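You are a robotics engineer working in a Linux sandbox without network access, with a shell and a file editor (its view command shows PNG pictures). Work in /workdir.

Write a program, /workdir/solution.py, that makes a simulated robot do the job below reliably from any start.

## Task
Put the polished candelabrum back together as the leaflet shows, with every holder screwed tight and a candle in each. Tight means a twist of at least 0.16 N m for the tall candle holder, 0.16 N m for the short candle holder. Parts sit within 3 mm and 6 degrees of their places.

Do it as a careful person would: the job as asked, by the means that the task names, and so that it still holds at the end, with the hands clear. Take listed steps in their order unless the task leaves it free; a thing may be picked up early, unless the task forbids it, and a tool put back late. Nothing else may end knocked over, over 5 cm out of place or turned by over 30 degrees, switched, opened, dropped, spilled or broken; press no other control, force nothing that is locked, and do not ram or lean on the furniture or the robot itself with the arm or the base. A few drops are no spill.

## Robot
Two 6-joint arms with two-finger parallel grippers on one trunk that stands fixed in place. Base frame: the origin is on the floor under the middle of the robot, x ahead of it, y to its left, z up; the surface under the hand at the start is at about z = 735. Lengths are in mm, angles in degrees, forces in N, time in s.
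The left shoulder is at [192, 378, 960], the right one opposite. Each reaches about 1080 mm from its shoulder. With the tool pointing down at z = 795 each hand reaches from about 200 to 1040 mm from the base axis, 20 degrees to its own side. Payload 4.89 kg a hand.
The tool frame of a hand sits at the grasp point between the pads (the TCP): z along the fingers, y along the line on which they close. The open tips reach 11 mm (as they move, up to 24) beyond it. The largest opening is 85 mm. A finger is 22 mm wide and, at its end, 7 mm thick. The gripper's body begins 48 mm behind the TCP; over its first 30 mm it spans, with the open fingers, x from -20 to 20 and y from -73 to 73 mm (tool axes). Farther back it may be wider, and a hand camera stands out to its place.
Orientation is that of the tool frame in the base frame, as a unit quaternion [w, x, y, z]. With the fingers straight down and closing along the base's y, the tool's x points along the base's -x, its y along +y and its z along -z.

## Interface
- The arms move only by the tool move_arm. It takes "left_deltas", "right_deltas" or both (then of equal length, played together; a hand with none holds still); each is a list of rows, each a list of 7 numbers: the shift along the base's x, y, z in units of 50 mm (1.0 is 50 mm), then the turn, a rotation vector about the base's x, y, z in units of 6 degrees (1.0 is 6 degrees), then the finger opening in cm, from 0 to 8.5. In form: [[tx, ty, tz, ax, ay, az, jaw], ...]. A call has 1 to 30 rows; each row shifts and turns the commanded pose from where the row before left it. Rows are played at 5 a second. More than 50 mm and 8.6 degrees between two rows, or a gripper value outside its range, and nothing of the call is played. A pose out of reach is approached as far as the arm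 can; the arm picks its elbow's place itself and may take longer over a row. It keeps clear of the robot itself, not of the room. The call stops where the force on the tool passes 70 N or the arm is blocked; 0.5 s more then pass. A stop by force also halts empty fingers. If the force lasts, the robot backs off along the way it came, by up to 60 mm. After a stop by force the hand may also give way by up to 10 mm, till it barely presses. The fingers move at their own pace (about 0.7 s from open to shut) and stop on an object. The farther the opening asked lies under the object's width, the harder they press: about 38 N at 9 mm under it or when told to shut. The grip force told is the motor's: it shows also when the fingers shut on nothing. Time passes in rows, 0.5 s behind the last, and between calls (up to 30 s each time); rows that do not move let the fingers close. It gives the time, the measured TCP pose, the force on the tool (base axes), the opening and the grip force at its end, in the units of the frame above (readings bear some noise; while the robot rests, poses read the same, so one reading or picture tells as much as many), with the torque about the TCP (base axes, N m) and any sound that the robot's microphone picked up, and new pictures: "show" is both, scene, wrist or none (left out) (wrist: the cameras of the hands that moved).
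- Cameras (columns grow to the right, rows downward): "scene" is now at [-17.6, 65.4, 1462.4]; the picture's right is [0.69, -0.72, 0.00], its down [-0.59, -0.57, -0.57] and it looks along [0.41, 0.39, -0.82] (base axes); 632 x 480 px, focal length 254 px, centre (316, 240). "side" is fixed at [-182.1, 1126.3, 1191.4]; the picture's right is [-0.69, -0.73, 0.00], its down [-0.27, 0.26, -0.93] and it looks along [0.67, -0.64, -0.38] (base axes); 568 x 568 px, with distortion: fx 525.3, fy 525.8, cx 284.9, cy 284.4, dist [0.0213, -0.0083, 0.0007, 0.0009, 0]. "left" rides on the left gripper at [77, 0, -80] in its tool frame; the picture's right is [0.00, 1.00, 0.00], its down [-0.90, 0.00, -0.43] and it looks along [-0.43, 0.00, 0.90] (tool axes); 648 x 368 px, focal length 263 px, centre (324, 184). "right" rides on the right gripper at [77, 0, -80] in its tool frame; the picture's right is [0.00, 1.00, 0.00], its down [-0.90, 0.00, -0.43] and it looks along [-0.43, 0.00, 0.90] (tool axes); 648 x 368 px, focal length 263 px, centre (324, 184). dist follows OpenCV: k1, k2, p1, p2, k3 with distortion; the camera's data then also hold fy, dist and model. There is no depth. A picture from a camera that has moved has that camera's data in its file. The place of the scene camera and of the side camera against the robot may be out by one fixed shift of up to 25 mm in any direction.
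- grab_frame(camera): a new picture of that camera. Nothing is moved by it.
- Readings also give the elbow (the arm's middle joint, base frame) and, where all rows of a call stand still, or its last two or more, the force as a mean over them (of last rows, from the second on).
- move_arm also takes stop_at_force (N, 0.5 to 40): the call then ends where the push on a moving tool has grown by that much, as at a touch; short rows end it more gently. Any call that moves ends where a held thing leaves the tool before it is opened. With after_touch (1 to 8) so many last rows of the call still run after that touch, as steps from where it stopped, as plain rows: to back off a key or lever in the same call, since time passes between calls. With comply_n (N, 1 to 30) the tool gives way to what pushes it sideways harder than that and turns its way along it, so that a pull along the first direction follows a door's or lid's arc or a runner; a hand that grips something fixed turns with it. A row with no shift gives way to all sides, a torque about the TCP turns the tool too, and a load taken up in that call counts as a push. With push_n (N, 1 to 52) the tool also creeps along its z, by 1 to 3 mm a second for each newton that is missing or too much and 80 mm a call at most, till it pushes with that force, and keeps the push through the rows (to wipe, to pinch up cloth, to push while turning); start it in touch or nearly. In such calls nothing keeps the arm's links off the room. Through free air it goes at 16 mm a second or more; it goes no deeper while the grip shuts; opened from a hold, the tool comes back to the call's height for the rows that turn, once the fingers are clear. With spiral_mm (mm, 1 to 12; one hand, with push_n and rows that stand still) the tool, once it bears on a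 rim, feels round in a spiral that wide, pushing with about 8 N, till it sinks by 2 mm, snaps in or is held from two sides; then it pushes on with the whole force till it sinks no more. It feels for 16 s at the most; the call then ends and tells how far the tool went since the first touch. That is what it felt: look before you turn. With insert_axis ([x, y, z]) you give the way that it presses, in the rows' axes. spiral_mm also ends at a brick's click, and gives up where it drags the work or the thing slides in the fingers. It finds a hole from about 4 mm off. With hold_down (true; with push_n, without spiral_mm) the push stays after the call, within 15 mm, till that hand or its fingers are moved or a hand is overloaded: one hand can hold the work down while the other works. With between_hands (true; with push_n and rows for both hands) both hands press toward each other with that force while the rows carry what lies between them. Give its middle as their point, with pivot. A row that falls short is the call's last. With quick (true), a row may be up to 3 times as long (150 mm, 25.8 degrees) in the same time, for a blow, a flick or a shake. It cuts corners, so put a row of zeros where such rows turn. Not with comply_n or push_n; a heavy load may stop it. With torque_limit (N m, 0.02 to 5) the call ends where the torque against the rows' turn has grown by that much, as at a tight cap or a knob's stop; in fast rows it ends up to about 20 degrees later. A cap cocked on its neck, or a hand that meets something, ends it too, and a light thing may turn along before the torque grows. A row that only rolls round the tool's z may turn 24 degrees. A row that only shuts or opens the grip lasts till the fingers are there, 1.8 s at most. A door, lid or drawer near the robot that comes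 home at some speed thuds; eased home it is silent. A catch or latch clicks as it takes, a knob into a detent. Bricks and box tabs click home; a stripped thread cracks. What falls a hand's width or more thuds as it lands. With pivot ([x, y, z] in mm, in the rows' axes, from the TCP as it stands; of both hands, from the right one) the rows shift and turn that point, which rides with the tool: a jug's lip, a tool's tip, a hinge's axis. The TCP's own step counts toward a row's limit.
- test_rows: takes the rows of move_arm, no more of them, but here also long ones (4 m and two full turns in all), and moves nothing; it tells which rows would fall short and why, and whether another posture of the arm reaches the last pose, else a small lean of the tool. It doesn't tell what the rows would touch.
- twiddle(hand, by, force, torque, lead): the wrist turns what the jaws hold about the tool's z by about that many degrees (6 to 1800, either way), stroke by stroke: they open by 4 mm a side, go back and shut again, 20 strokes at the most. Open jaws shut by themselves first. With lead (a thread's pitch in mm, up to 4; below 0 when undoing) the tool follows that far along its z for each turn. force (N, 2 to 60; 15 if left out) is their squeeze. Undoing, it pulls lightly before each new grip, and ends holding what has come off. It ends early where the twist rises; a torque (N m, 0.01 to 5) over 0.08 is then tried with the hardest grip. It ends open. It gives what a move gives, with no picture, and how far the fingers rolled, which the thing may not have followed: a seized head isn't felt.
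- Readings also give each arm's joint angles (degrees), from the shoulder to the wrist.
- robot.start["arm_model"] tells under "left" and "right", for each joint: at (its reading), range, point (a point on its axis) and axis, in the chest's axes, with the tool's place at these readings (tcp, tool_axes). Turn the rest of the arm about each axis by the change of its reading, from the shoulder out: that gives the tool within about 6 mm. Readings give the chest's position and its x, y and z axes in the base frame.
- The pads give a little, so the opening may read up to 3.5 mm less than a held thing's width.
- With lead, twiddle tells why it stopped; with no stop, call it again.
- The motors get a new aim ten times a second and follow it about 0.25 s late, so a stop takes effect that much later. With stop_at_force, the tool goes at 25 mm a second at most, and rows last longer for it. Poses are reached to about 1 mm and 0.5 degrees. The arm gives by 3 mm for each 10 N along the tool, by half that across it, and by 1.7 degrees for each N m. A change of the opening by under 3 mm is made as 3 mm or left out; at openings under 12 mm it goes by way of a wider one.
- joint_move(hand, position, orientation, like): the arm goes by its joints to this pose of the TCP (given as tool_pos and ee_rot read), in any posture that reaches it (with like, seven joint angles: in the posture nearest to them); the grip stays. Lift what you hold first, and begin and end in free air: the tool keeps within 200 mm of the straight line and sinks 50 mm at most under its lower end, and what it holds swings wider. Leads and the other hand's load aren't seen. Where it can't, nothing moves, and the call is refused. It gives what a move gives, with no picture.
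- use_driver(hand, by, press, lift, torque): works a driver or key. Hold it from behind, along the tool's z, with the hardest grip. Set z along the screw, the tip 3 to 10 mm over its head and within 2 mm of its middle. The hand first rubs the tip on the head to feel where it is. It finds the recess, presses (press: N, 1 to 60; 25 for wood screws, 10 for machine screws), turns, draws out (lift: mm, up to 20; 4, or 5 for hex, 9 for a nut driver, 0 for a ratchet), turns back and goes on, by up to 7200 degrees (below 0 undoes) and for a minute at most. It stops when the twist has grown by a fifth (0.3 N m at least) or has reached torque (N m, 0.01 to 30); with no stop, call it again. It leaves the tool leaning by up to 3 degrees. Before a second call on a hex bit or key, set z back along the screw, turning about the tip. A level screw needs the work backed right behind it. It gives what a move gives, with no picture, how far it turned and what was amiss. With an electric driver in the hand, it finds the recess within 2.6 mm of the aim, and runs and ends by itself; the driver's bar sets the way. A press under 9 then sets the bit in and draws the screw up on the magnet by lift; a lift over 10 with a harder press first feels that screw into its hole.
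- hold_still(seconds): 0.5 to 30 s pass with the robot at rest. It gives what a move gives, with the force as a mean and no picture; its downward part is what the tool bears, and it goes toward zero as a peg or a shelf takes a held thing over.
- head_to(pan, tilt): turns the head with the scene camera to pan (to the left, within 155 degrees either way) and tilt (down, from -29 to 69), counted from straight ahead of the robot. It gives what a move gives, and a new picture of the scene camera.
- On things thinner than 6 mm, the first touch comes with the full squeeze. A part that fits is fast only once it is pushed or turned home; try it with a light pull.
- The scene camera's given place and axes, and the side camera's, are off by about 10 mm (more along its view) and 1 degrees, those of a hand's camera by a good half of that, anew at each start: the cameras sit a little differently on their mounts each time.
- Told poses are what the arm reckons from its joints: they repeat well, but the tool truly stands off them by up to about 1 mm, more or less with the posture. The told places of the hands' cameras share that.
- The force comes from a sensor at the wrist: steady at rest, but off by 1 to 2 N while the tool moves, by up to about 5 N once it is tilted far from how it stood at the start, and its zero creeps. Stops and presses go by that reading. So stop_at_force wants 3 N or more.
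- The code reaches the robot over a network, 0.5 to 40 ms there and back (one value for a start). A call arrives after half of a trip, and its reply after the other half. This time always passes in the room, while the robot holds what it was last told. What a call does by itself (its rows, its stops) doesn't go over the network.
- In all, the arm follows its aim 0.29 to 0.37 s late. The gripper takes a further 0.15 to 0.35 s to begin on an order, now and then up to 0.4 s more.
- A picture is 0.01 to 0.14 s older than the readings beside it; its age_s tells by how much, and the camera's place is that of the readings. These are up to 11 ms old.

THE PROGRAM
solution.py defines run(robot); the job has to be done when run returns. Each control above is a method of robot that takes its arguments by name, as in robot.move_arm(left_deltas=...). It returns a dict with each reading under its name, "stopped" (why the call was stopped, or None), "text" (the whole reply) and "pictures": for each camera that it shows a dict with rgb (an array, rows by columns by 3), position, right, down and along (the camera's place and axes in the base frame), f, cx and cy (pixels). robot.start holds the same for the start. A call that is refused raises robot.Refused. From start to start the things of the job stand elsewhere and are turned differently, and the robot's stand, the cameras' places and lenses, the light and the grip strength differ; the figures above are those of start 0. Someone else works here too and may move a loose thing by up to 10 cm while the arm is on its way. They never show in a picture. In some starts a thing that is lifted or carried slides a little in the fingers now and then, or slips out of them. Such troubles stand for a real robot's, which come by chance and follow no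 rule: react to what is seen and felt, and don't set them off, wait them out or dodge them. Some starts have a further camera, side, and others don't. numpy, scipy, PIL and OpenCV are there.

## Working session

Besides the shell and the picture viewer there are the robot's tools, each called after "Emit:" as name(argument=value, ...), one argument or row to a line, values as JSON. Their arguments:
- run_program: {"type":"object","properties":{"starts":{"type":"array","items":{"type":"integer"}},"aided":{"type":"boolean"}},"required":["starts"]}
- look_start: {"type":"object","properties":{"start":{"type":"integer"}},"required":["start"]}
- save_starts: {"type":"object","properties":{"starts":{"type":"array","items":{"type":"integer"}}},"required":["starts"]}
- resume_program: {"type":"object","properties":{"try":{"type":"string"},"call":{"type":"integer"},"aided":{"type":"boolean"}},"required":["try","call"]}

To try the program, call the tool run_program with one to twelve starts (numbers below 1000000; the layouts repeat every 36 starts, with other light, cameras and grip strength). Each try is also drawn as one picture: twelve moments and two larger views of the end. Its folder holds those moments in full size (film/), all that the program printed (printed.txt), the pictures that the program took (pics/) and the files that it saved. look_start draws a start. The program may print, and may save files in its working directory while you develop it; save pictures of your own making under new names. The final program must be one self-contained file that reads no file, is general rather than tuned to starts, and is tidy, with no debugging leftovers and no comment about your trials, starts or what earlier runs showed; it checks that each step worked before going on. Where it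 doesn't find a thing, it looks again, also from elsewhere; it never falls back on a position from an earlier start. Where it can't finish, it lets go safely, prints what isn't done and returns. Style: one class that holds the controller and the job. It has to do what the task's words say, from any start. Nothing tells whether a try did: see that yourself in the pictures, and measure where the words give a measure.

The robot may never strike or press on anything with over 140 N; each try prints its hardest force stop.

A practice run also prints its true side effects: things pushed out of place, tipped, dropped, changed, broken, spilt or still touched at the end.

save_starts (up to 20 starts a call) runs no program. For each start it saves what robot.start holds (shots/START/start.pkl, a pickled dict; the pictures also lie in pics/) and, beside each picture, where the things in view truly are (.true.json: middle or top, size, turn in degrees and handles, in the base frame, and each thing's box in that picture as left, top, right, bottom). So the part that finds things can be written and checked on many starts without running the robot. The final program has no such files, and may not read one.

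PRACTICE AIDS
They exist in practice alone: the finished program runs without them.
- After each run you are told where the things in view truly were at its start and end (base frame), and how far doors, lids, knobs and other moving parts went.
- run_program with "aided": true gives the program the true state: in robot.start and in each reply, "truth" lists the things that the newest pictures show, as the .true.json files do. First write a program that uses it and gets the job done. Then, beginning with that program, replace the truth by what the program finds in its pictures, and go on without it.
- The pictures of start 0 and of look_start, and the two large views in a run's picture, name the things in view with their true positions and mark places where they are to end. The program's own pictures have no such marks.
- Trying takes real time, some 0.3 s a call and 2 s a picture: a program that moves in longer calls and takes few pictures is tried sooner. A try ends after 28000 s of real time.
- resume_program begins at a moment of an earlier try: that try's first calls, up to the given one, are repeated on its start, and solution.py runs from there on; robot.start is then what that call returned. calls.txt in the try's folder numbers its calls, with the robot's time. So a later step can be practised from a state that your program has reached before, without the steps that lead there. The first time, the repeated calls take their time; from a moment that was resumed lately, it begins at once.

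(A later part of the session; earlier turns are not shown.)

```bash
cd /workdir && cat src/40_handle.py src/50_job.py
```

```text
    # ------------------------------------------------------------------ looking before handling

    def close_views(self, target, distance, hands=None):
        """Two pictures of a place from close by, from different sides."""
        hands = hands or self.hands_for(target)
        ahead = self.bearing(target - self.arms[hands[0]].root)
        views = [self.look(hands, target, distance, ahead + turn, pitch) for turn, pitch in ((45, 66), (-35, 84))]
        if not any(views):
            raise RuntimeError("no camera gets near enough to look")
        return list(filter(None, views))

    def others(self, part):
        return [other for other in self.parts if other is not part]

    def loose(self, kind):
        return [part for part in self.of_kind(kind) if part.place is None]

    def lose(self, part):
        self.parts, self.lost = self.others(part), True

    def inspect(self, part):
        """Looks closely at a loose part. What is there takes its place in the list; None if nothing is."""
        views = self.close_views(part.middle, 150.0 + 0.7 * self.shapes[part.kind].radius + 0.4 * self.shapes[part.kind].height)
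        scenes = self.scenes(views, part.kind, self.others(part))
        fit = self.identify(SMALL_KINDS if part.kind in SMALL_KINDS else [part.kind], part.middle, scenes, 16.0)
        self.dev_part('inspect', fit, part)  #DEV
        if not self.plausible(fit):
            self.lose(part)
            self.barren.append(part)
            return None
        fit.sure, fit.views = True, views
        self.parts = self.others(part) + [fit]
        return fit

    def search(self):
        """Looks over the table again, each time from another side; forgets the parts that have gone, finds the missing."""
        self.searches += 1
        self.note('search', self.searches, self.missing())  #DEV
        views = self.overview((35.0, -35.0, 90.0, -90.0, 15.0, 60.0, -60.0)[(self.searches - 1) % 7])
        self.parts = [part for part in self.parts
                      if part.place or part.kind == "base" or self.match_near(part, views, 9.0) > -0.1]
        self.take_stock(views)
        self.lost = False
        self.dev_stock()  #DEV

    def look_for(self, kind):
        """Searches till nothing is lost and a loose part of this kind is known. It may have been taken for another."""
        for _ in range(4):
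            if self.lost:
                self.search()
            doubtful = [part for some in SMALL_KINDS for part in self.loose(some) if kind in SMALL_KINDS and not part.sure]
            for part in sorted(doubtful, key=lambda part: part.merit):
                if not self.loose(kind):
                    self.inspect(part)
            if self.loose(kind):
                return
            self.lost = True
        raise RuntimeError(f"no {kind} is to be found")

    def match_near(self, part, views, reach):
        """How well the part matches the pictures at the best place within reach, from -1 to 1."""
        scenes = self.nearest_scenes(self.scenes(views, part.kind, self.others(part)), part.middle, 3)
        match = self.best_move(part, scenes, reach, 2 * int(np.ceil(reach / 3.0)) + 1, cell=2.0).match
        if reach == 9.0 and match < 0.3: self.note('  near', part.kind, self.in_mat_axes(part.middle).round(), round(match, 2))  #DEV
        return match

    def still_there(self, part, views):
        self.note('  still', part.kind, round(self.match_near(part, views, 2.0), 2), round(self.match_near(part, views, 15.0), 2))  #DEV
        return self.match_near(part, views, 2.0) > max(self.match_near(part, views, 15.0) - 0.3, -0.25)

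    # ------------------------------------------------------------------ grips

    def margins(self, hand, poses, width, opening, rise=LIFT, retreat=BACK_OFF, without=None):
        """The room that the hand has at each pose, coming along its fingers or going up; -99 if it has none."""
        back = np.zeros_like(poses)
        back[:, :3] = -self.tool_axes(poses)[:, :, 2]
        gaps = np.where(self.clearance(hand, poses, width, self.table_top()) > 1.2, 60.0, -99.0)
        things = self.things(without) + self.arm_solids(self.other(hand), self.rest_pose(self.other(hand)))
        for station, jaws in ((poses, opening), (poses, width), (poses + retreat / 2 * back, opening),
                              (poses + retreat * back, opening), (self.raised(poses, rise / 2), width),
                              (self.raised(poses, rise), width)):
            fit = gaps > 1.5
            gaps[fit] = np.minimum(gaps[fit], self.clearance(hand, station[fit], jaws, things))
        return np.where(gaps > 1.5, gaps, -99.0)

    def strain(self, hand, poses, gaps):
        """How awkward each pose is: tight, tilted, near the end of a joint or far from the present heading."""
        slack = self.posture_at(hand, poses).slack
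        return (5.0 * np.maximum(10.0 - gaps, 0.0) + 0.8 * np.abs(poses[:, 4]) + 0.05 * np.maximum(120.0 - slack[:, 5], 0.0)
                + 0.8 * np.maximum(30.0 - slack.min(1), 0.0) + 0.03 * np.abs(self.wrap(poses[:, 3] - self.pose(hand)[3])))

    def grip_place(self, part, askew=0.0):
        """Where the fingers meet a part and how wide it is there; on a lying part they may be set askew."""
        if not askew:
            width, height = KINDS[part.kind].grip
            return part.foot + height * part.axes[:, 2], width
        across = self.heading(part.yaw + askew + 90.0)
        extent = (part.foot - part.middle + self.shapes[part.kind].points @ part.axes.T) @ across
        return part.middle + (extent.max() + extent.min()) / 2 * across, np.ptp(extent)

    def grip_poses(self, place, width, yaws, tilts, bite):
        """Poses in which the finger tips reach by bite beyond the gripping place."""
        poses = np.array([[0.0, 0.0, 0.0, yaw, tilt] for yaw in yaws for tilt in tilts])
        poses[:, :3] = place - (self.tip_reach(width) - bite) * self.tool_axes(poses)[:, :, 2]
        return poses

    def grips(self, part, askew=0.0, cramped=False):
        """The workable ways to take a part, the easiest first; failing all others, those with a short approach."""
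        rise, retreat = (30.0, 35.0) if cramped else (LIFT, BACK_OFF)
        place, width = self.grip_place(part, askew)
        if part.kind == "branch":
            yaws = part.yaw + np.array([45.0, 135.0, 225.0, 315.0])
        elif part.tilt % 180:
            yaws = part.yaw + askew + np.array([0.0, 180.0])
        else:
            yaws = np.arange(0.0, 360.0, 15.0)
        leeway = 0.25 * width if askew % 90 or part.kind == "branch" else 4.5
        grips = []
        for hand, (spare, wide_cost), bite in itertools.product(self.calibrated, SPARES.items(), BITES):
            if width + spare > 85.0:
                continue
            poses = self.grip_poses(place, width, yaws, LYING_TILTS if part.tilt else TILTS, bite)
            gaps = self.margins(hand, poses, width, width + spare, rise, retreat, part)
            costs = self.strain(hand, poses, gaps) + wide_cost + BITES[bite]
            grips += [SimpleNamespace(hand=hand, pose=pose, bite=bite, width=width, leeway=leeway,
                                      opening=width + spare, rise=rise, retreat=retreat, cost=cost + 60.0 * cramped)
                      for pose, cost in zip(poses[gaps > 0], costs[gaps > 0])]
        return sorted(grips, key=lambda grip: grip.cost) if grips or cramped else self.grips(part, askew, True)

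    def hold(self, part, pose, width):
        """How a part sits in a hand that closes on it at this pose, and the hand's tilt, if any, that stands it up."""
        axes, height = self.tool_axes(pose), KINDS[part.kind].grip[1]
        if abs(part.axes[:, 2] @ axes[:, 1]) > 0.2:
            own_axes, foot, upright = axes.T @ part.axes, (part.foot - pose[:3]) @ axes, None
        else:
            lean = part.tilt if abs(self.wrap(part.yaw - pose[3])) < 90.0 else -part.tilt
            own_axes, upright = axes.T @ (self.part_axes(pose[3], lean) if part.tilt else part.axes), self.wrap(pose[4] + lean)
            foot = (part.foot + height * part.axes[:, 2] - pose[:3]) @ axes * [1, 0, 1] - height * own_axes[:, 2]
        return SimpleNamespace(kind=part.kind, foot=foot, axes=own_axes, tilt=part.tilt, upright=upright,
                               hull=foot + self.shapes[part.kind].hull @ own_axes.T, width=width)

    def backed(self, pose, by):
        return np.array([*(pose[:3] - by * self.tool_axes(pose)[:, 2]), *pose[3:]])

    def holding(self, hand):
        return bool(self.held[hand]) and self.reading[f"{hand}_grip_width"] > self.jaw[hand] + 2.5

    def pick(self, part, grip):
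        """Takes the part and lifts it. False if it isn't where it was seen or isn't caught well."""
        hand = grip.hand
        self.rest(self.other(hand))
        self.set_jaw(hand, grip.opening)
        if not self.travel(hand, self.backed(grip.pose, grip.retreat)):
            raise RuntimeError(f"there is no way to the {part.kind}")
        view = self.picture(hand)
        if not self.still_there(part, [view]):
            self.note('not there any more')  #DEV
            part.sure = False
            return False
        exact = self.align(part, part.views + [view])[0] if part.tilt == 0 and KINDS[part.kind].rims else part
        self.dev_part('exact', exact, part)  #DEV
        pose = grip.pose + [*(exact.foot - part.foot), exact.yaw - part.yaw, 0.0]
        self.slide(hand, self.backed(pose, 0.7 * grip.retreat))
        self.slide(hand, pose, stop_at_force=5.0)
        arrived = np.linalg.norm(self.pose(hand)[:3] - pose[:3]) < 3.0
        width = self.set_jaw(hand, grip.width - grip.leeway - SQUEEZE) if arrived else 0.0
        self.note('pick', part.kind, hand, pose[3:].round(), 'bite', grip.bite, 'open', grip.opening, 'cost', round(grip.cost), 'w', width, self.reading[f'{hand}_grasp_force'], (self.pose(hand) - pose)[:3].round(1))  #DEV
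        if abs(width - grip.width) > grip.leeway:
            self.set_jaw(hand, grip.opening)
            self.slide(hand, self.backed(pose, grip.retreat))
            part.sure = False
            return False
        self.held[hand] = self.hold(exact, np.array([*self.pose(hand)[:3], *pose[3:]]), width)
        self.parts = self.others(part)
        for station, step in zip(self.way_up(hand, pose, grip.rise), (10.0, 20.0, 20.0)):
            if not (self.slide(hand, station, step) and self.holding(hand)):
                raise RuntimeError(f"the {part.kind} slipped out or got caught")
        return True

    def way_up(self, hand, pose, rise):
        """The stations of a lift. A part from near the table's front is first brought inward, low over the felt."""
        low, short = self.raised(pose, 14.0), -60.0 - self.in_mat_axes(pose[:3])[0]
        for inward in short * np.array([1.0, 0.7, 0.4]) if short > 20.0 else ():
            inside = low + [*inward * self.heading(self.mat.yaw), 0.0, 0.0]
            high = self.raised(inside, rise - 14.0)
            way = np.vstack([np.linspace(low, inside, 10), np.linspace(inside, high, 5)])
            if self.clearance(hand, way, self.held[hand].width, self.things(), self.load_balls(hand)).min() > 4.0:
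                return low, inside, high
        return self.raised(pose, 25.0), self.raised(pose, rise)

    def release(self, hand):
        """Opens the hand and draws it back along its fingers."""
        self.set_jaw(hand, self.held[hand].width + RELEASE)
        self.held[hand], pose = None, self.pose(hand)
        self.slide(hand, self.within_reach(hand, pose, self.backed(pose, BACK_OFF)))

    # ------------------------------------------------------------------ setting parts down

    def free_spots(self, hand, kind, without):
        """Places on the felt with room for a part, the roomiest and handiest first."""
        radius = self.shapes[kind].radius
        spots = self.grid(self.on_mat(0.0, 0.0), self.mat.yaw, MAT_HALF - radius - 25.0, 15.0).reshape(-1, 3)
        spots = spots[np.linalg.norm(spots - self.base().foot, axis=1) > SPREAD + 15.0]
        balls = np.stack([np.column_stack([spots + z * UP, np.full(len(spots), 40.0 + radius)]) for z in (20.0, 110.0)])
        room = self.distance(self.things(without), balls).min(0) + 40.0
        unhandy = sum(np.maximum(np.abs(np.linalg.norm((spots - self.arms[user].root)[:, :2], axis=1) - 580.0), 120.0)
                      for user in (hand, self.hands_for(self.base().foot)[0]))
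        chosen = []
        near_front = np.maximum(-20.0 - self.in_mat_axes(spots)[:, 0], 0.0)
        for index in np.argsort(0.12 * unhandy + 0.4 * near_front - np.minimum(room, 80.0)):
            if room[index] > 12.0 and all(np.linalg.norm(spots[index] - spot) > 50.0 for spot in chosen):
                chosen.append(spots[index])
        return chosen[:25]

    def landings(self, hand, held, tilt, without=None):
        """Poses that set a held part down on the felt with the hand at this tilt, each with the part as left."""
        shape = self.shapes[held.kind]
        for spot in self.free_spots(hand, held.kind, without):
            poses = np.array([[0.0, 0.0, 0.0, yaw, tilt] for yaw in np.arange(0.0, 360.0, 30.0)])
            axes = self.tool_axes(poses)
            poses[:, :3] = spot - axes @ (held.foot + shape.height / 2 * held.axes[:, 2])
            poses[:, 2] = MAT_Z + 2.0 - ((held.foot + shape.points @ held.axes.T) @ axes[0, 2]).min()
            gaps = self.margins(hand, poses, held.width, held.width + RELEASE, without=without)
            lean = np.degrees(np.arccos(np.clip(axes[0, 2] @ held.axes[:, 2], -1.0, 1.0)))
            rest = min(KINDS[held.kind].tilts, key=lambda rest: abs(lean - rest))
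            for index in np.argsort(self.strain(hand, poses, gaps))[:4 if rest else 1]:
                if gaps[index] > 6.0:
                    own_x, _, own_z = (axes[index] @ held.axes).T
                    yield poses[index], self.put(held.kind, spot, self.bearing(own_z if rest % 180 else own_x), rest)

    def set_down(self, hand, pose, part):
        """Leaves the held part on the felt. False, with nothing moved, if there is no way to the pose."""
        if not self.travel(hand, self.raised(pose, LIFT)):
            return False
        self.slide(hand, self.raised(pose, 35.0))
        self.slide(hand, self.raised(pose, -12.0), stop_at_force=3.0)
        self.note('set down', part.kind, part.tilt, self.in_mat_axes(part.middle).round(), pose[3:].round(), 'dz', (self.pose(hand) - pose)[2].round(1))  #DEV
        self.parts.append(part)
        self.release(hand)
        return True

    def standing_tilts(self, held):
        """The hand's tilts at which a held part comes to stand once it is let go; upside down, to lie."""
        if held.upright is None:
            return []
        leeway = 78.0 if held.tilt > 150.0 else 22.0 if held.kind == "collar" else 4.0
        tilts = np.clip([held.upright, held.upright - 20.0 * np.sign(held.upright)], min(LYING_TILTS), max(LYING_TILTS))
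< truncated lines 249-284 >
... else None
            return 0.0 if grips is None else 100.0 + grips[0].cost if grips else 1000.0

        return min(self.loose(kind), key=lambda part: (effort(part), not part.sure, self.from_base(part)))

    def choose(self, place):
        """A loose part for a place, stood up if it lay, and a grip with which it can be seated there."""
        seating_cost = self.seating_cost(place)
        for _ in range(8):
            self.look_for(place.kind)
            part = self.inspect(self.easiest(place.kind))
            if part is None or part.kind != place.kind:
                continue
            best = None if part.tilt else min(self.grips(part), key=lambda grip: grip.cost + seating_cost(grip), default=None)
            if best and seating_cost(best) < np.inf:
                return part, best
            if not self.shift(part, seating_cost):
                raise RuntimeError(f"there is no way to take the {place.kind}")
        raise RuntimeError(f"no {place.kind} could be found and stood up")

    def make_room(self):
        """Moves parts from under the branch's spread while they can still be reached."""
        for _ in range(6):
            near = [part for kind in ("tall holder", "short holder") for part in self.loose(kind) if self.from_base(part) < SPREAD]
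            if self.lost:
                self.search()
            elif near:
                part = self.inspect(near[0])
                if part and self.from_base(part) < SPREAD:
                    place = next(place for place in PLACES if place.kind == part.kind)
                    self.shift(part, self.seating_cost(place))

    # ------------------------------------------------------------------ the candelabrum

    def fitted(self, place):
        return next((part for part in self.parts if part.place is place), None)

    def seat(self, place):
        """The part of a place as it is to stand there, going by the base."""
        base = self.base()
        if place.arm is None:
            return self.put(place.kind, base.foot, base.yaw, z=place.z)
        return self.put(place.kind, base.foot + ARM_REACH * self.heading(base.yaw + 90.0 * place.arm), z=place.z)

    def carry_along(self, shift, turn=0.0):
        """Shifts and turns the base and all that is fitted to it."""
        pivot = self.base().foot
        for part in self.parts:
            if part.place or part.kind == "base":
                moved = (pivot + shift + self.spin(turn) @ (part.foot - pivot) - part.foot) * [1, 1, 0]
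                part.foot, part.middle, part.yaw = part.foot + moved, part.middle + moved, part.yaw + turn
                part.axes = self.part_axes(part.yaw, part.tilt)

    def find_base(self):
        """Looks over the table for the base, which isn't where it was."""
        base, views = self.base(), self.overview(0.0)
        scenes = self.scenes(views, "base", [])
        fits = [self.identify(["base"], spot, self.nearest_scenes(scenes, spot, 5)) for spot in self.spots(scenes, 100, [752])[:3]]
        found = max(filter(self.plausible, fits), key=lambda fit: fit.merit, default=None)
        self.note('find base', found and (found.foot - base.foot).round())  #DEV
        if found:
            self.carry_along(found.foot - base.foot, (found.yaw - base.yaw + 45.0) % 90.0 - 45.0)

    def locate(self, place, hand):
        """Looks at the rod, stud or cup of a place with this hand, and tells just where its part is to stand."""
        hands = [hand] + [other for other in self.calibrated if other != hand]
        for _ in range(2):
            base, seat = self.base(), self.seat(place)
            if place.arm is None and place.kind != "candle":
                found, support = self.align(base, self.close_views(base.foot + 60.0 * UP, 215.0, hands), 8.0)
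                shift, turn = found.foot - base.foot, found.yaw - base.yaw
            else:
                under = [part for part in self.parts if part.place and part.place.arm == place.arm]
                lines = (self.rims(self.put(under[-1].kind, seat.foot, z=under[-1].z)) if under
                         else self.ring(seat.foot - 0.5 * UP, DISC[0]))
                (shift, support), turn = self.snap(self.close_views(seat.foot, 150.0, hands), lines, 8.0), 0.0
            self.note('locate', hand, shift.round(1), round(turn, 1), round(support, 2))  #DEV
            if support > 0.3:
                self.carry_along(shift, turn)
                return self.seat(place)
            self.find_base()
        raise RuntimeError(f"the place of the {place.kind} can't be made out")

    def seat_poses(self, hand, held, seat, place):
        """Poses in which this hand can stand the held part on its seat and leave it, the easiest first."""
        if held.kind == "branch":
            yaws = seat.yaw + np.array([45.0, 135.0, 225.0, 315.0])
        else:
            yaws = np.arange(0.0, 360.0, 15.0)
        poses = np.array([[0.0, 0.0, 0.0, yaw, held.upright] for yaw in yaws])
        poses[:, :3] = seat.foot - self.tool_axes(poses) @ held.foot
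        retreat = 22.0 if "holder" in held.kind else BACK_OFF
        gaps = self.margins(hand, poses, held.width, held.width + RELEASE, place.entry - place.z + 10.0, retreat)
        if "holder" in held.kind:
            gaps[(self.posture_at(hand, poses).slack[:, 5] < 110.0) | (abs(held.upright) > 1.0)] = -99.0
        costs = self.strain(hand, poses, gaps)
        order = [index for index in np.argsort(costs) if gaps[index] > 0.0]
        return poses[order], costs[order]

    def seating_cost(self, place):
        """A function that tells how awkward it is to seat a part that was taken with a given grip."""
        @functools.lru_cache(maxsize=None)
        def cost(hand, tilt, bite):
            pose = self.grip_poses(grip_place, width, [seat.yaw + 45.0], [tilt], bite)[0]
            return min(self.seat_poses(hand, self.hold(seat, pose, width), seat, place)[1], default=np.inf)

        seat = self.seat(place)
        grip_place, width = self.grip_place(seat)
        return lambda grip: cost(grip.hand, grip.pose[4], grip.bite)

    def touch(self, hand, pose):
        """Goes down till the held part bears; how far that is above the pose, or None if it bore on nothing."""
        free = self.slide(hand, self.raised(pose, -8.0), stop_at_force=3.0)
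        self.note('  touch', not free, 'left', (self.pose(hand) - pose)[[2, 0, 1]].round(1), self.reading[f'{hand}_contact_force'], self.reading[f'{hand}_grip_width'])  #DEV
        return None if free or not self.holding(hand) else self.pose(hand)[2] - pose[2]

    def feel_around(self, hand, pose):
        """Searches for the hole under light pressure, and moves the pose over where that ended."""
        ended = self.bear_down(hand, 3, push_n=6.0, spiral_mm=4.0, insert_axis=[0.0, 0.0, -1.0])
        self.note('  spiral', (self.pose(hand) - pose)[[2, 0, 1]].round(1), ended and ended[29:75])  #DEV
        pose[:2] = self.pose(hand)[:2]
        return bool(ended) and "two sides" in ended

    def lower(self, hand, pose, place):
        """Lets the held part down over its rod or stud, or into its cup. True if it got there."""
        depth, caught = place.entry - place.z, False
        for attempt in range(4):
            left = self.touch(hand, pose)
            if left is None or left > depth + 8.0:
                return False
            if left < SEATED or caught and left < min(depth / 2, 10.0):
                return True
            if attempt < 3:
                caught = self.feel_around(hand, pose)
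        return False

    def start_thread(self, hand, pose):
        """Sets the held holder on its stud and gives it a first turn. True if it then stands a light pull."""
        for attempt in range(3):
            left = self.touch(hand, pose)
            if left is None or left > THREAD + 12.0:
                return False
            if attempt or left > THREAD + 1.4:
                self.feel_around(hand, pose)
            self.bear_down(hand, 8, -96.0, push_n=3.0)
            turned = self.pose(hand)
            self.slide(hand, self.raised(turned, 5.0), 1.5, stop_at_force=4.0)
            self.note('  pull', round(turned[2] - pose[2], 1), round(self.pose(hand)[2] - turned[2], 1))  #DEV
            if self.holding(hand) and self.pose(hand)[2] < turned[2] + 2.0:
                return True
            self.slide(hand, np.array([*self.pose(hand)[:3], *pose[3:]]))
        return False

    def twist(self, hand):
        """The twist, in N m, that the holder between the fingers stands against a small further turn."""
        self.set_jaw(hand, self.held[hand].width - 10.0)
        pose, before = self.pose(hand), self.reading[f"{hand}_moment"][2]
        self.slide(hand, pose + [0, 0, 0, -2.0, 0])
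        self.note('  twist', before, self.reading[f"{hand}_moment"][2], (self.pose(hand) - pose).round(1))  #DEV
        return abs(self.reading[f"{hand}_moment"][2] - before)

    def screw(self, hand):
        """Screws the holder between the fingers down. True once it is tight."""
        for needed in TIGHT * np.array([1.15, 1.15, 1.15, 1.15, 1.1, 1.05, 1.0]):
            self.ordered[hand] = None
            z = self.pose(hand)[2]  #DEV
            reply = self.command("twiddle", hand=hand, by=1800.0, force=20.0, torque=1.4 * TIGHT, lead=1.0)
            self.note('  twiddle', reply['stopped'], reply.get('fingers rolled'), 'dz', round(self.pose(hand)[2] - z, 1), self.reading[f'{hand}_grip_width'])  #DEV
            if reply["stopped"] and self.twist(hand) > needed:
                return True
        return False

    def sits(self, part, views):
        """Whether the pictures show the part on its place: by its rims, or a candle by its colour."""
        if KINDS[part.kind].rims:
            shown = self.align(part, views, 3.0)[1]
        else:
            shown = self.best_move(part, self.scenes(views, part.kind, []), 3.0, 5).match
        self.note('  sits' if len(views) == 1 else '  sits2', part.kind, round(shown, 2))  #DEV
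        return shown > 0.17

    def fit(self, place):
        """Brings a part to one place of the leaflet and checks that it sits there."""
        if place.kind == "branch":
            self.make_room()
        part, grip = self.choose(place)
        hand, rise = grip.hand, place.entry - place.z + HOVER
        seat = self.locate(place, hand)
        if not self.pick(part, grip):
            raise RuntimeError(f"the {place.kind} was not caught")
        poses = self.seat_poses(hand, self.held[hand], seat, place)[0]
        for pose in poses[:6]:
            hover = self.within_reach(hand, pose, self.raised(pose, rise))
            if self.travel(hand, hover):
                break
        else:
            raise RuntimeError(f"there is no way to the place of the {place.kind}")
        self.dev_hover(hand, seat, pose)  #DEV
        screwed = "holder" in place.kind
        if not (self.start_thread(hand, pose) if screwed else self.lower(hand, pose, place)):
            self.slide(hand, np.array([*pose[:2], *hover[2:]]), 10.0)
            raise RuntimeError(f"the {place.kind} did not go onto its place")
        tight = not screwed or self.screw(hand)
        self.release(hand)
        seat.place = place
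        self.parts.append(seat)
        self.dev_part('placed', seat, seat)  #DEV
        if place.kind in ('collar', 'branch'): self.sits(seat, self.close_views(seat.middle, 170.0))  #DEV
        if not (self.sits(seat, [self.picture(hand)]) or self.sits(seat, self.close_views(seat.middle, 170.0))):
            self.lose(seat)
            raise RuntimeError(f"the {place.kind} does not sit on its place")
        if not tight:
            self.slack.append(place)

    def recover(self):
        """Frees both hands: what one still holds is set down on the felt."""
        for hand in HANDS:
            held = self.held[hand]
            if held and not self.holding(hand):
                self.held[hand], self.lost, self.barren = None, True, []
                self.set_jaw(hand, held.width + RELEASE)
                self.slide(hand, self.raised(self.pose(hand), 40.0))
            elif held:
                if not any(self.set_down(hand, pose, part) for tilt in self.standing_tilts(held) + [self.pose(hand)[4]]
                           for pose, part in self.landings(hand, held, tilt)):
                    raise RuntimeError(f"there is no room to set the {held.kind} down")

    def let_go(self):
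        """Frees the hands whatever it takes, and draws them back as far as there is a way."""
        with contextlib.suppress(*self.troubles):
            self.recover()
        for hand in HANDS:
            with contextlib.suppress(*self.troubles):
                if self.held[hand]:
                    pose = self.pose(hand)
                    self.slide(hand, self.raised(pose, TABLE_Z - pose[2]), stop_at_force=3.0)
                    self.release(hand)
                if self.mat:
                    self.rest(hand)

    # ------------------------------------------------------------------ the job

    def persist(self, place):
        """Tries a place till its part sits there; raises the last trouble if it never does."""
        for attempts_left in reversed(range(ATTEMPTS)):
            try:
                self.note('=====', place.kind, place.arm)  #DEV
                self.recover()
                self.fit(place)
            except self.troubles as trouble:
                self.note('TROUBLE', trouble)  #DEV
                if not attempts_left:
                    raise
            if self.fitted(place):
                return

    def candles_stand(self):
        """A last look at the whole. A candle that isn't in its holder any more is struck from the list."""
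        views = self.close_views(self.base().foot + 190.0 * UP, 260.0)
        fallen = [part for part in self.of_kind("candle") if part.place
                  and not (self.sits(part, views) or self.sits(part, self.close_views(part.middle, 170.0)))]
        for part in fallen:
            self.lose(part)
        return not fallen

    def assemble(self):
        self.take_stock(self.survey())
        self.dev_stock()  #DEV
        for _ in range(2):
            if self.missing():
                self.search()
        self.look_for("base")
        for _ in range(3):
            for place in PLACES:
                if not self.fitted(place):
                    self.persist(place)
                if self.slack:
                    raise RuntimeError(f"a {place.kind} does not get tight")
            if self.candles_stand():
                return

    def run(self):
        try:
            self.assemble()
        except self.troubles as trouble:
            print(f"Stopped: {trouble}.")
        self.let_go()
        undone = [place.kind for place in PLACES if not self.fitted(place) or place in self.slack]
        print("Not done: " + ", ".join(undone) + "." if undone else "The candelabrum is put together.")
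```

Emit:
run_program(
  starts=[31,8,12,6,13,15,16,18],
  aided=true,
)

```text
start 31: the program ran to its end; ended at 2332 s after 812 calls; force stops 0; side effects: none; picture: runs/028_start31/film.png
truly, at the start (base frame, mm): fluted column middle [440.0, 364.0, 772.0], turned 156.0 degrees; round collar middle [439.0, 217.0, 753.0], turned 52.0 degrees; candelabrum branch middle [530.0, 762.0, 766.0], turned 88.0 degrees; drip pan middle [285.0, 312.0, 758.0], turned -90.0 degrees; drip pan middle [285.0, 227.0, 758.0], turned -90.0 degrees; drip pan middle [370.0, 312.0, 758.0], turned -90.0 degrees; drip pan middle [370.0, 227.0, 758.0], turned -90.0 degrees; ivory candle middle [500.0, 397.0, 793.0], turned -90.0 degrees; ivory candle middle [500.0, 337.0, 793.0], turned -90.0 degrees; ivory candle middle [500.0, 277.0, 793.0], turned -90.0 degrees; ivory candle middle [500.0, 217.0, 793.0], turned -90.0 degrees; ivory candle middle [500.0, 157.0, 793.0], turned -90.0 degrees; tall candle holder middle [547.0, 201.0, 756.0], turned 63.0 degrees; short candle holder middle [258.0, 694.0, 758.0], turned 118.0 degrees; short candle holder middle [285.0, 762.0, 762.0], turned 0.0 degrees; short candle holder middle [327.0, 816.0, 758.0], turned 179.0 degrees
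truly, at the end (base frame, mm): fluted column middle [376.0, 498.0, 802.0], turned -126.0 degrees; round collar middle [376.0, 498.0, 841.0], turned -158.0 degrees; candelabrum branch middle [376.0, 498.0, 858.0], turned 90.0 degrees; drip pan middle [377.0, 590.0, 876.0], turned -73.0 degrees; drip pan middle [376.0, 406.0, 876.0], turned -90.0 degrees; drip pan middle [469.0, 498.0, 876.0], turned -75.0 degrees; drip pan middle [285.0, 498.0, 876.0], turned -30.0 degrees; ivory candle middle [500.0, 397.0, 793.0], turned -90.0 degrees; ivory candle middle [500.0, 337.0, 793.0], turned -90.0 degrees; ivory candle middle [500.0, 277.0, 793.0], turned -90.0 degrees; ivory candle middle [500.0, 217.0, 793.0], turned -90.0 degrees; ivory candle middle [500.0, 157.0, 793.0], turned -90.0 degrees; tall candle holder middle [376.0, 497.0, 901.0], turned -56.0 degrees; short candle holder middle [284.0, 498.0, 893.0], turned -23.0 degrees; short candle holder middle [468.0, 498.0, 893.0], turned -26.0 degrees; short candle holder middle [376.0, 590.0, 893.0], turned 78.0 degrees
Stopped: no short holder is to be found.
Not done: short holder, candle, candle, candle, candle, candle.
fitted 11 troubles 6 searches 25 spirals 1 heard 0 cpu 197

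start 8: the program ran to its end; ended at 1867 s after 647 calls; force stops 0; side effects: none; picture: runs/028_start8/film.png
truly, at the start (base frame, mm): fluted column middle [359.0, 410.0, 772.0], turned -56.0 degrees; round collar middle [589.0, 377.0, 753.0], turned 15.0 degrees; candelabrum branch middle [548.0, 643.0, 766.0], turned -68.0 degrees; drip pan middle [385.0, 212.0, 758.0], turned -90.0 degrees; drip pan middle [385.0, 127.0, 758.0], turned -90.0 degrees; drip pan middle [470.0, 212.0, 758.0], turned -90.0 degrees; drip pan middle [470.0, 127.0, 758.0], turned -90.0 degrees; ivory candle middle [600.0, 297.0, 793.0], turned -90.0 degrees; ivory candle middle [600.0, 237.0, 793.0], turned -90.0 degrees; ivory candle middle [600.0, 177.0, 793.0], turned -90.0 degrees; ivory candle middle [600.0, 117.0, 793.0], turned -90.0 degrees; ivory candle middle [600.0, 57.0, 793.0], turned -90.0 degrees; tall candle holder middle [694.0, 293.0, 749.0], turned -172.0 degrees; short candle holder middle [357.0, 658.0, 758.0], turned -73.0 degrees; short candle holder middle [362.0, 524.0, 758.0], turned 136.0 degrees; short candle holder middle [345.0, 774.0, 758.0], turned -140.0 degrees
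truly, at the end (base frame, mm): fluted column middle [478.0, 400.0, 802.0], turned -27.0 degrees; round collar middle [478.0, 400.0, 841.0], turned 15.0 degrees; candelabrum branch middle [478.0, 399.0, 858.0], turned -91.0 degrees; drip pan middle [386.0, 400.0, 876.0], turned -61.0 degrees; drip pan middle [569.0, 398.0, 876.0], turned -62.0 degrees; drip pan middle [479.0, 492.0, 876.0], turned -91.0 degrees; drip pan middle [477.0, 308.0, 876.0], turned -76.0 degrees; ivory candle middle [479.0, 491.0, 940.0], turned -90.0 degrees; ivory candle middle [387.0, 401.0, 940.0], turned -60.0 degrees; ivory candle middle [477.0, 308.0, 940.0], turned -90.0 degrees; ivory candle middle [570.0, 399.0, 940.0], turned -75.0 degrees; ivory candle middle [478.0, 400.0, 955.0], turned -60.0 degrees; tall candle holder middle [478.0, 400.0, 901.0], turned 149.0 degrees; short candle holder middle [477.0, 307.0, 893.0], turned 142.0 degrees; short candle holder middle [479.0, 491.0, 893.0], turned 121.0 degrees; short candle holder middle [386.0, 400.0, 893.0], turned 171.0 degrees
The candelabrum is put together.
fitted 17 troubles 1 searches 0 spirals 4 heard 0 cpu 150

start 12: the program ran to its end; ended at 2153 s after 686 calls; force stops 0; side effects: none; picture: runs/028_start12/film.png
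truly, at the start (base frame, mm): fluted column middle [638.0, 44.0, 764.0], turned 9.0 degrees; round collar middle [720.0, 71.0, 753.0], turned 158.0 degrees; candelabrum branch middle [1008.0, 125.0, 766.0], turned 44.0 degrees; drip pan middle [599.0, -87.0, 758.0], turned -135.0 degrees; drip pan middle [539.0, -147.0, 758.0], turned -135.0 degrees; drip pan middle [659.0, -147.0, 758.0], turned -135.0 degrees; drip pan middle [599.0, -207.0, 758.0], turned -135.0 degrees; ivory candle middle [811.0, -179.0, 793.0], turned -135.0 degrees; ivory candle middle [769.0, -221.0, 793.0], turned -135.0 degrees; ivory candle middle [726.0, -263.0, 793.0], turned -135.0 degrees; ivory candle middle [684.0, -306.0, 793.0], turned -135.0 degrees; ivory candle middle [641.0, -348.0, 793.0], turned -135.0 degrees; tall candle holder middle [1023.0, -132.0, 749.0], turned 170.0 degrees; short candle holder middle [866.0, 217.0, 758.0], turned 127.0 degrees; short candle holder middle [1019.0, 323.0, 755.0], turned 61.0 degrees; short candle holder middle [970.0, 285.0, 762.0], turned -45.0 degrees
truly, at the end (base frame, mm): fluted column middle [789.0, -18.0, 802.0], turned 7.0 degrees; round collar middle [790.0, -18.0, 841.0], turned 156.0 degrees; candelabrum branch middle [789.0, -19.0, 858.0], turned 43.0 degrees; drip pan middle [726.0, 48.0, 876.0], turned -137.0 degrees; drip pan middle [851.0, -86.0, 876.0], turned -137.0 degrees; drip pan middle [856.0, 44.0, 876.0], turned -137.0 degrees; drip pan middle [722.0, -80.0, 876.0], turned -137.0 degrees; ivory candle middle [857.0, 44.0, 940.0], turned -137.0 degrees; ivory candle middle [726.0, 49.0, 940.0], turned -130.0 degrees; ivory candle middle [721.0, -81.0, 940.0], turned -136.0 degrees; ivory candle middle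 [851.0, -86.0, 940.0], turned -135.0 degrees; ivory candle middle [789.0, -18.0, 955.0], turned -126.0 degrees; tall candle holder middle [789.0, -19.0, 901.0], turned -4.0 degrees; short candle holder middle [722.0, -81.0, 893.0], turned 110.0 degrees; short candle holder middle [852.0, -86.0, 893.0], turned -131.0 degrees; short candle holder middle [727.0, 49.0, 893.0], turned 119.0 degrees
The candelabrum is put together.
fitted 17 troubles 1 searches 0 spirals 8 heard 0 cpu 165

start 6: the program ran to its end; ended at 2042 s after 671 calls; force stops 0; side effects: none; picture: runs/028_start6/film.png
truly, at the start (base frame, mm): fluted column middle [626.0, 2.0, 772.0], turned -120.0 degrees; round collar middle [658.0, 203.0, 745.0], turned -165.0 degrees; candelabrum branch middle [967.0, 196.0, 766.0], turned -90.0 degrees; drip pan middle [528.0, -16.0, 758.0], turned -135.0 degrees; drip pan middle [468.0, -76.0, 758.0], turned -135.0 degrees; drip pan middle [588.0, -76.0, 758.0], turned -135.0 degrees; drip pan middle [528.0, -136.0, 758.0], turned -135.0 degrees; ivory candle middle [740.0, -108.0, 793.0], turned -135.0 degrees; ivory candle middle [698.0, -151.0, 793.0], turned -135.0 degrees; ivory candle middle [655.0, -193.0, 793.0], turned -135.0 degrees; ivory candle middle [613.0, -235.0, 793.0], turned -135.0 degrees; ivory candle middle [571.0, -278.0, 793.0], turned -135.0 degrees; tall candle holder middle [666.0, -66.0, 757.0], turned 139.0 degrees; short candle holder middle [759.0, 271.0, 758.0], turned -178.0 degrees; short candle holder middle [823.0, 329.0, 758.0], turned 117.0 degrees; short candle holder middle [899.0, 355.0, 762.0], turned -45.0 degrees
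truly, at the end (base frame, mm): fluted column middle [728.0, 58.0, 802.0], turned -125.0 degrees; round collar middle [728.0, 57.0, 841.0], turned -160.0 degrees; candelabrum branch middle [727.0, 58.0, 858.0], turned -50.0 degrees; drip pan middle [668.0, 128.0, 876.0], turned -140.0 degrees; drip pan middle [787.0, -12.0, 876.0], turned -141.0 degrees; drip pan middle [797.0, 117.0, 876.0], turned -140.0 degrees; drip pan middle [657.0, -1.0, 876.0], turned -139.0 degrees; ivory candle middle [797.0, 117.0, 940.0], turned -135.0 degrees; ivory candle middle [668.0, 129.0, 940.0], turned -135.0 degrees; ivory candle middle [656.0, -1.0, 940.0], turned -135.0 degrees; ivory candle middle [786.0, -13.0, 940.0], turned -146.0 degrees; ivory candle middle [727.0, 58.0, 955.0], turned -136.0 degrees; tall candle holder middle [727.0, 58.0, 901.0], turned 59.0 degrees; short candle holder middle [657.0, -1.0, 893.0], turned 140.0 degrees; short candle holder middle [668.0, 129.0, 893.0], turned -140.0 degrees; short candle holder middle [798.0, 117.0, 893.0], turned -110.0 degrees
The candelabrum is put together.
fitted 17 troubles 1 searches 1 spirals 7 heard 0 cpu 174

start 13: the program ran to its end; ended at 1956 s after 632 calls; force stops 0; side effects: none; picture: runs/028_start13/film.png
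truly, at the start (base frame, mm): fluted column middle [747.0, -86.0, 764.0], turned 67.0 degrees; round collar middle [622.0, -9.0, 753.0], turned 133.0 degrees; candelabrum branch middle [910.0, 227.0, 766.0], turned -23.0 degrees; drip pan middle [457.0, 54.0, 758.0], turned -135.0 degrees; drip pan middle [397.0, -6.0, 758.0], turned -135.0 degrees; drip pan middle [518.0, -6.0, 758.0], turned -135.0 degrees; drip pan middle [457.0, -66.0, 758.0], turned -135.0 degrees; ivory candle middle [670.0, -37.0, 793.0], turned -135.0 degrees; ivory candle middle [627.0, -80.0, 793.0], turned -135.0 degrees; ivory candle middle [585.0, -122.0, 793.0], turned -135.0 degrees; ivory candle middle [542.0, -165.0, 793.0], turned -135.0 degrees; ivory candle middle [500.0, -207.0, 793.0], turned -135.0 degrees; tall candle holder middle [618.0, 293.0, 752.0], turned -162.0 degrees; short candle holder middle [717.0, 354.0, 758.0], turned 121.0 degrees; short candle holder middle [759.0, 410.0, 758.0], turned 61.0 degrees; short candle holder middle [817.0, 466.0, 758.0], turned 158.0 degrees
truly, at the end (base frame, mm): fluted column middle [650.0, 121.0, 802.0], turned 65.0 degrees; round collar middle [650.0, 122.0, 841.0], turned 83.0 degrees; candelabrum branch middle [650.0, 122.0, 858.0], turned -50.0 degrees; drip pan middle [591.0, 192.0, 876.0], turned -124.0 degrees; drip pan middle [708.0, 51.0, 876.0], turned -139.0 degrees; drip pan middle [720.0, 180.0, 876.0], turned -139.0 degrees; drip pan middle [579.0, 63.0, 876.0], turned -139.0 degrees; ivory candle middle [722.0, 180.0, 940.0], turned -138.0 degrees; ivory candle middle [591.0, 192.0, 940.0], turned -135.0 degrees; ivory candle middle [579.0, 63.0, 940.0], turned -135.0 degrees; ivory candle middle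 [708.0, 51.0, 940.0], turned -146.0 degrees; ivory candle middle [650.0, 121.0, 955.0], turned -135.0 degrees; tall candle holder middle [650.0, 122.0, 901.0], turned 27.0 degrees; short candle holder middle [721.0, 180.0, 893.0], turned 85.0 degrees; short candle holder middle [591.0, 192.0, 893.0], turned 69.0 degrees; short candle holder middle [579.0, 63.0, 893.0], turned 48.0 degrees
The candelabrum is put together.
fitted 17 troubles 1 searches 0 spirals 8 heard 0 cpu 174

start 15: the program ran to its end; ended at 1910 s after 619 calls; force stops 0; side effects: none; picture: runs/028_start15/film.png
truly, at the start (base frame, mm): fluted column middle [726.0, -196.0, 772.0], turned -65.0 degrees; round collar middle [671.0, -360.0, 745.0], turned 29.0 degrees; candelabrum branch middle [906.0, 116.0, 766.0], turned -111.0 degrees; drip pan middle [458.0, -87.0, 758.0], turned -135.0 degrees; drip pan middle [397.0, -147.0, 758.0], turned -135.0 degrees; drip pan middle [518.0, -147.0, 758.0], turned -135.0 degrees; drip pan middle [458.0, -207.0, 758.0], turned -135.0 degrees; ivory candle middle [670.0, -179.0, 793.0], turned -135.0 degrees; ivory candle middle [627.0, -221.0, 793.0], turned -135.0 degrees; ivory candle middle [585.0, -264.0, 793.0], turned -135.0 degrees; ivory candle middle [542.0, -306.0, 793.0], turned -135.0 degrees; ivory candle middle [500.0, -348.0, 793.0], turned -135.0 degrees; tall candle holder middle [568.0, 131.0, 747.0], turned 91.0 degrees; short candle holder middle [704.0, 201.0, 758.0], turned 18.0 degrees; short candle holder middle [776.0, 232.0, 762.0], turned -45.0 degrees; short candle holder middle [827.0, 320.0, 758.0], turned 75.0 degrees
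truly, at the end (base frame, mm): fluted column middle [652.0, -17.0, 802.0], turned -64.0 degrees; round collar middle [651.0, -18.0, 841.0], turned 40.0 degrees; candelabrum branch middle [652.0, -17.0, 858.0], turned -135.0 degrees; drip pan middle [587.0, 49.0, 876.0], turned -135.0 degrees; drip pan middle [716.0, -82.0, 876.0], turned -135.0 degrees; drip pan middle [717.0, 47.0, 876.0], turned -150.0 degrees; drip pan middle [586.0, -81.0, 876.0], turned -135.0 degrees; ivory candle middle [717.0, 47.0, 940.0], turned -135.0 degrees; ivory candle middle [587.0, 48.0, 940.0], turned -135.0 degrees; ivory candle middle [586.0, -81.0, 940.0], turned -135.0 degrees; ivory candle middle [717.0, -83.0, 940.0], turned -135.0 degrees; ivory candle middle [652.0, -17.0, 955.0], turned -135.0 degrees; tall candle holder middle [652.0, -17.0, 901.0], turned 166.0 degrees; short candle holder middle [587.0, -82.0, 893.0], turned 55.0 degrees; short candle holder middle [717.0, 47.0, 893.0], turned -82.0 degrees; short candle holder middle [587.0, 48.0, 893.0], turned 61.0 degrees
The candelabrum is put together.
fitted 17 troubles 0 searches 0 spirals 3 heard 0 cpu 158

start 16: the program ran to its end; ended at 3045 s after 1173 calls; force stops 0; side effects: none; picture: runs/028_start16/film.png
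truly, at the start (base frame, mm): fluted column middle [788.0, -76.0, 772.0], turned 65.0 degrees; round collar middle [567.0, 68.0, 753.0], turned 13.0 degrees; candelabrum branch middle [896.0, 125.0, 766.0], turned -90.0 degrees; drip pan middle [457.0, -87.0, 758.0], turned -135.0 degrees; drip pan middle [397.0, -147.0, 758.0], turned -135.0 degrees; drip pan middle [518.0, -147.0, 758.0], turned -135.0 degrees; drip pan middle [457.0, -207.0, 758.0], turned -135.0 degrees; ivory candle middle [670.0, -179.0, 793.0], turned -135.0 degrees; ivory candle middle [627.0, -221.0, 793.0], turned -135.0 degrees; ivory candle middle [585.0, -264.0, 793.0], turned -135.0 degrees; ivory candle middle [542.0, -306.0, 793.0], turned -135.0 degrees; ivory candle middle [500.0, -349.0, 793.0], turned -135.0 degrees; tall candle holder middle [811.0, -230.0, 749.0], turned 27.0 degrees; short candle holder middle [688.0, 178.0, 758.0], turned -169.0 degrees; short candle holder middle [768.0, 269.0, 758.0], turned -90.0 degrees; short candle holder middle [829.0, 284.0, 762.0], turned -45.0 degrees
truly, at the end (base frame, mm): fluted column middle [653.0, -19.0, 802.0], turned 66.0 degrees; round collar middle [653.0, -19.0, 841.0], turned 12.0 degrees; candelabrum branch middle [652.0, -20.0, 858.0], turned -45.0 degrees; drip pan middle [587.0, 45.0, 876.0], turned -135.0 degrees; drip pan middle [717.0, -85.0, 876.0], turned -135.0 degrees; drip pan middle [717.0, 45.0, 876.0], turned -135.0 degrees; drip pan middle [588.0, -84.0, 876.0], turned -135.0 degrees; ivory candle middle [670.0, -179.0, 793.0], turned -135.0 degrees; ivory candle middle [627.0, -221.0, 793.0], turned -135.0 degrees; ivory candle middle [585.0, -264.0, 793.0], turned -135.0 degrees; ivory candle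 middle [542.0, -306.0, 793.0], turned -135.0 degrees; ivory candle middle [500.0, -349.0, 793.0], turned -135.0 degrees; tall candle holder middle [652.0, -19.0, 901.0], turned -121.0 degrees; short candle holder middle [587.0, -85.0, 893.0], turned -78.0 degrees; short candle holder middle [412.0, -310.0, 758.0], turned 170.0 degrees; short candle holder middle [717.0, 45.0, 893.0], turned -115.0 degrees
Stopped: no short holder is to be found.
Not done: short holder, candle, candle, candle, candle, candle.
fitted 11 troubles 8 searches 42 spirals 1 heard 0 cpu 275

start 18: the program ran to its end; ended at 1815 s after 608 calls; force stops 0; side effects: none; picture: runs/028_start18/film.png
truly, at the start (base frame, mm): fluted column middle [407.0, 388.0, 772.0], turned -40.0 degrees; round collar middle [751.0, 131.0, 745.0], turned 129.0 degrees; candelabrum branch middle [652.0, 663.0, 766.0], turned -175.0 degrees; drip pan middle [435.0, 162.0, 758.0], turned -90.0 degrees; drip pan middle [435.0, 77.0, 758.0], turned -90.0 degrees; drip pan middle [520.0, 162.0, 758.0], turned -90.0 degrees; drip pan middle [520.0, 77.0, 758.0], turned -90.0 degrees; ivory candle middle [650.0, 247.0, 793.0], turned -90.0 degrees; ivory candle middle [650.0, 187.0, 793.0], turned -90.0 degrees; ivory candle middle [650.0, 127.0, 793.0], turned -90.0 degrees; ivory candle middle [650.0, 67.0, 793.0], turned -90.0 degrees; ivory candle middle [650.0, 7.0, 793.0], turned -90.0 degrees; tall candle holder middle [440.0, 256.0, 757.0], turned -162.0 degrees; short candle holder middle [459.0, 517.0, 758.0], turned 94.0 degrees; short candle holder middle [435.0, 612.0, 762.0], turned 0.0 degrees; short candle holder middle [489.0, 694.0, 758.0], turned 107.0 degrees
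truly, at the end (base frame, mm): fluted column middle [522.0, 344.0, 802.0], turned -48.0 degrees; round collar middle [520.0, 345.0, 841.0], turned 134.0 degrees; candelabrum branch middle [521.0, 344.0, 858.0], turned 177.0 degrees; drip pan middle [525.0, 437.0, 876.0], turned -62.0 degrees; drip pan middle [516.0, 253.0, 876.0], turned -78.0 degrees; drip pan middle [612.0, 339.0, 876.0], turned -94.0 degrees; drip pan middle [430.0, 349.0, 876.0], turned -78.0 degrees; ivory candle middle [612.0, 341.0, 940.0], turned -90.0 degrees; ivory candle middle [525.0, 436.0, 940.0], turned -75.0 degrees; ivory candle middle [429.0, 349.0, 940.0], turned -75.0 degrees; ivory candle middle [517.0, 252.0, 940.0], turned -90.0 degrees; ivory candle middle [521.0, 345.0, 955.0], turned -61.0 degrees; tall candle holder middle [521.0, 345.0, 901.0], turned -108.0 degrees; short candle holder middle [516.0, 253.0, 893.0], turned 51.0 degrees; short candle holder middle [613.0, 340.0, 893.0], turned -27.0 degrees; short candle holder middle [429.0, 349.0, 893.0], turned 14.0 degrees
The candelabrum is put together.
fitted 17 troubles 0 searches 1 spirals 10 heard 0 cpu 150
```

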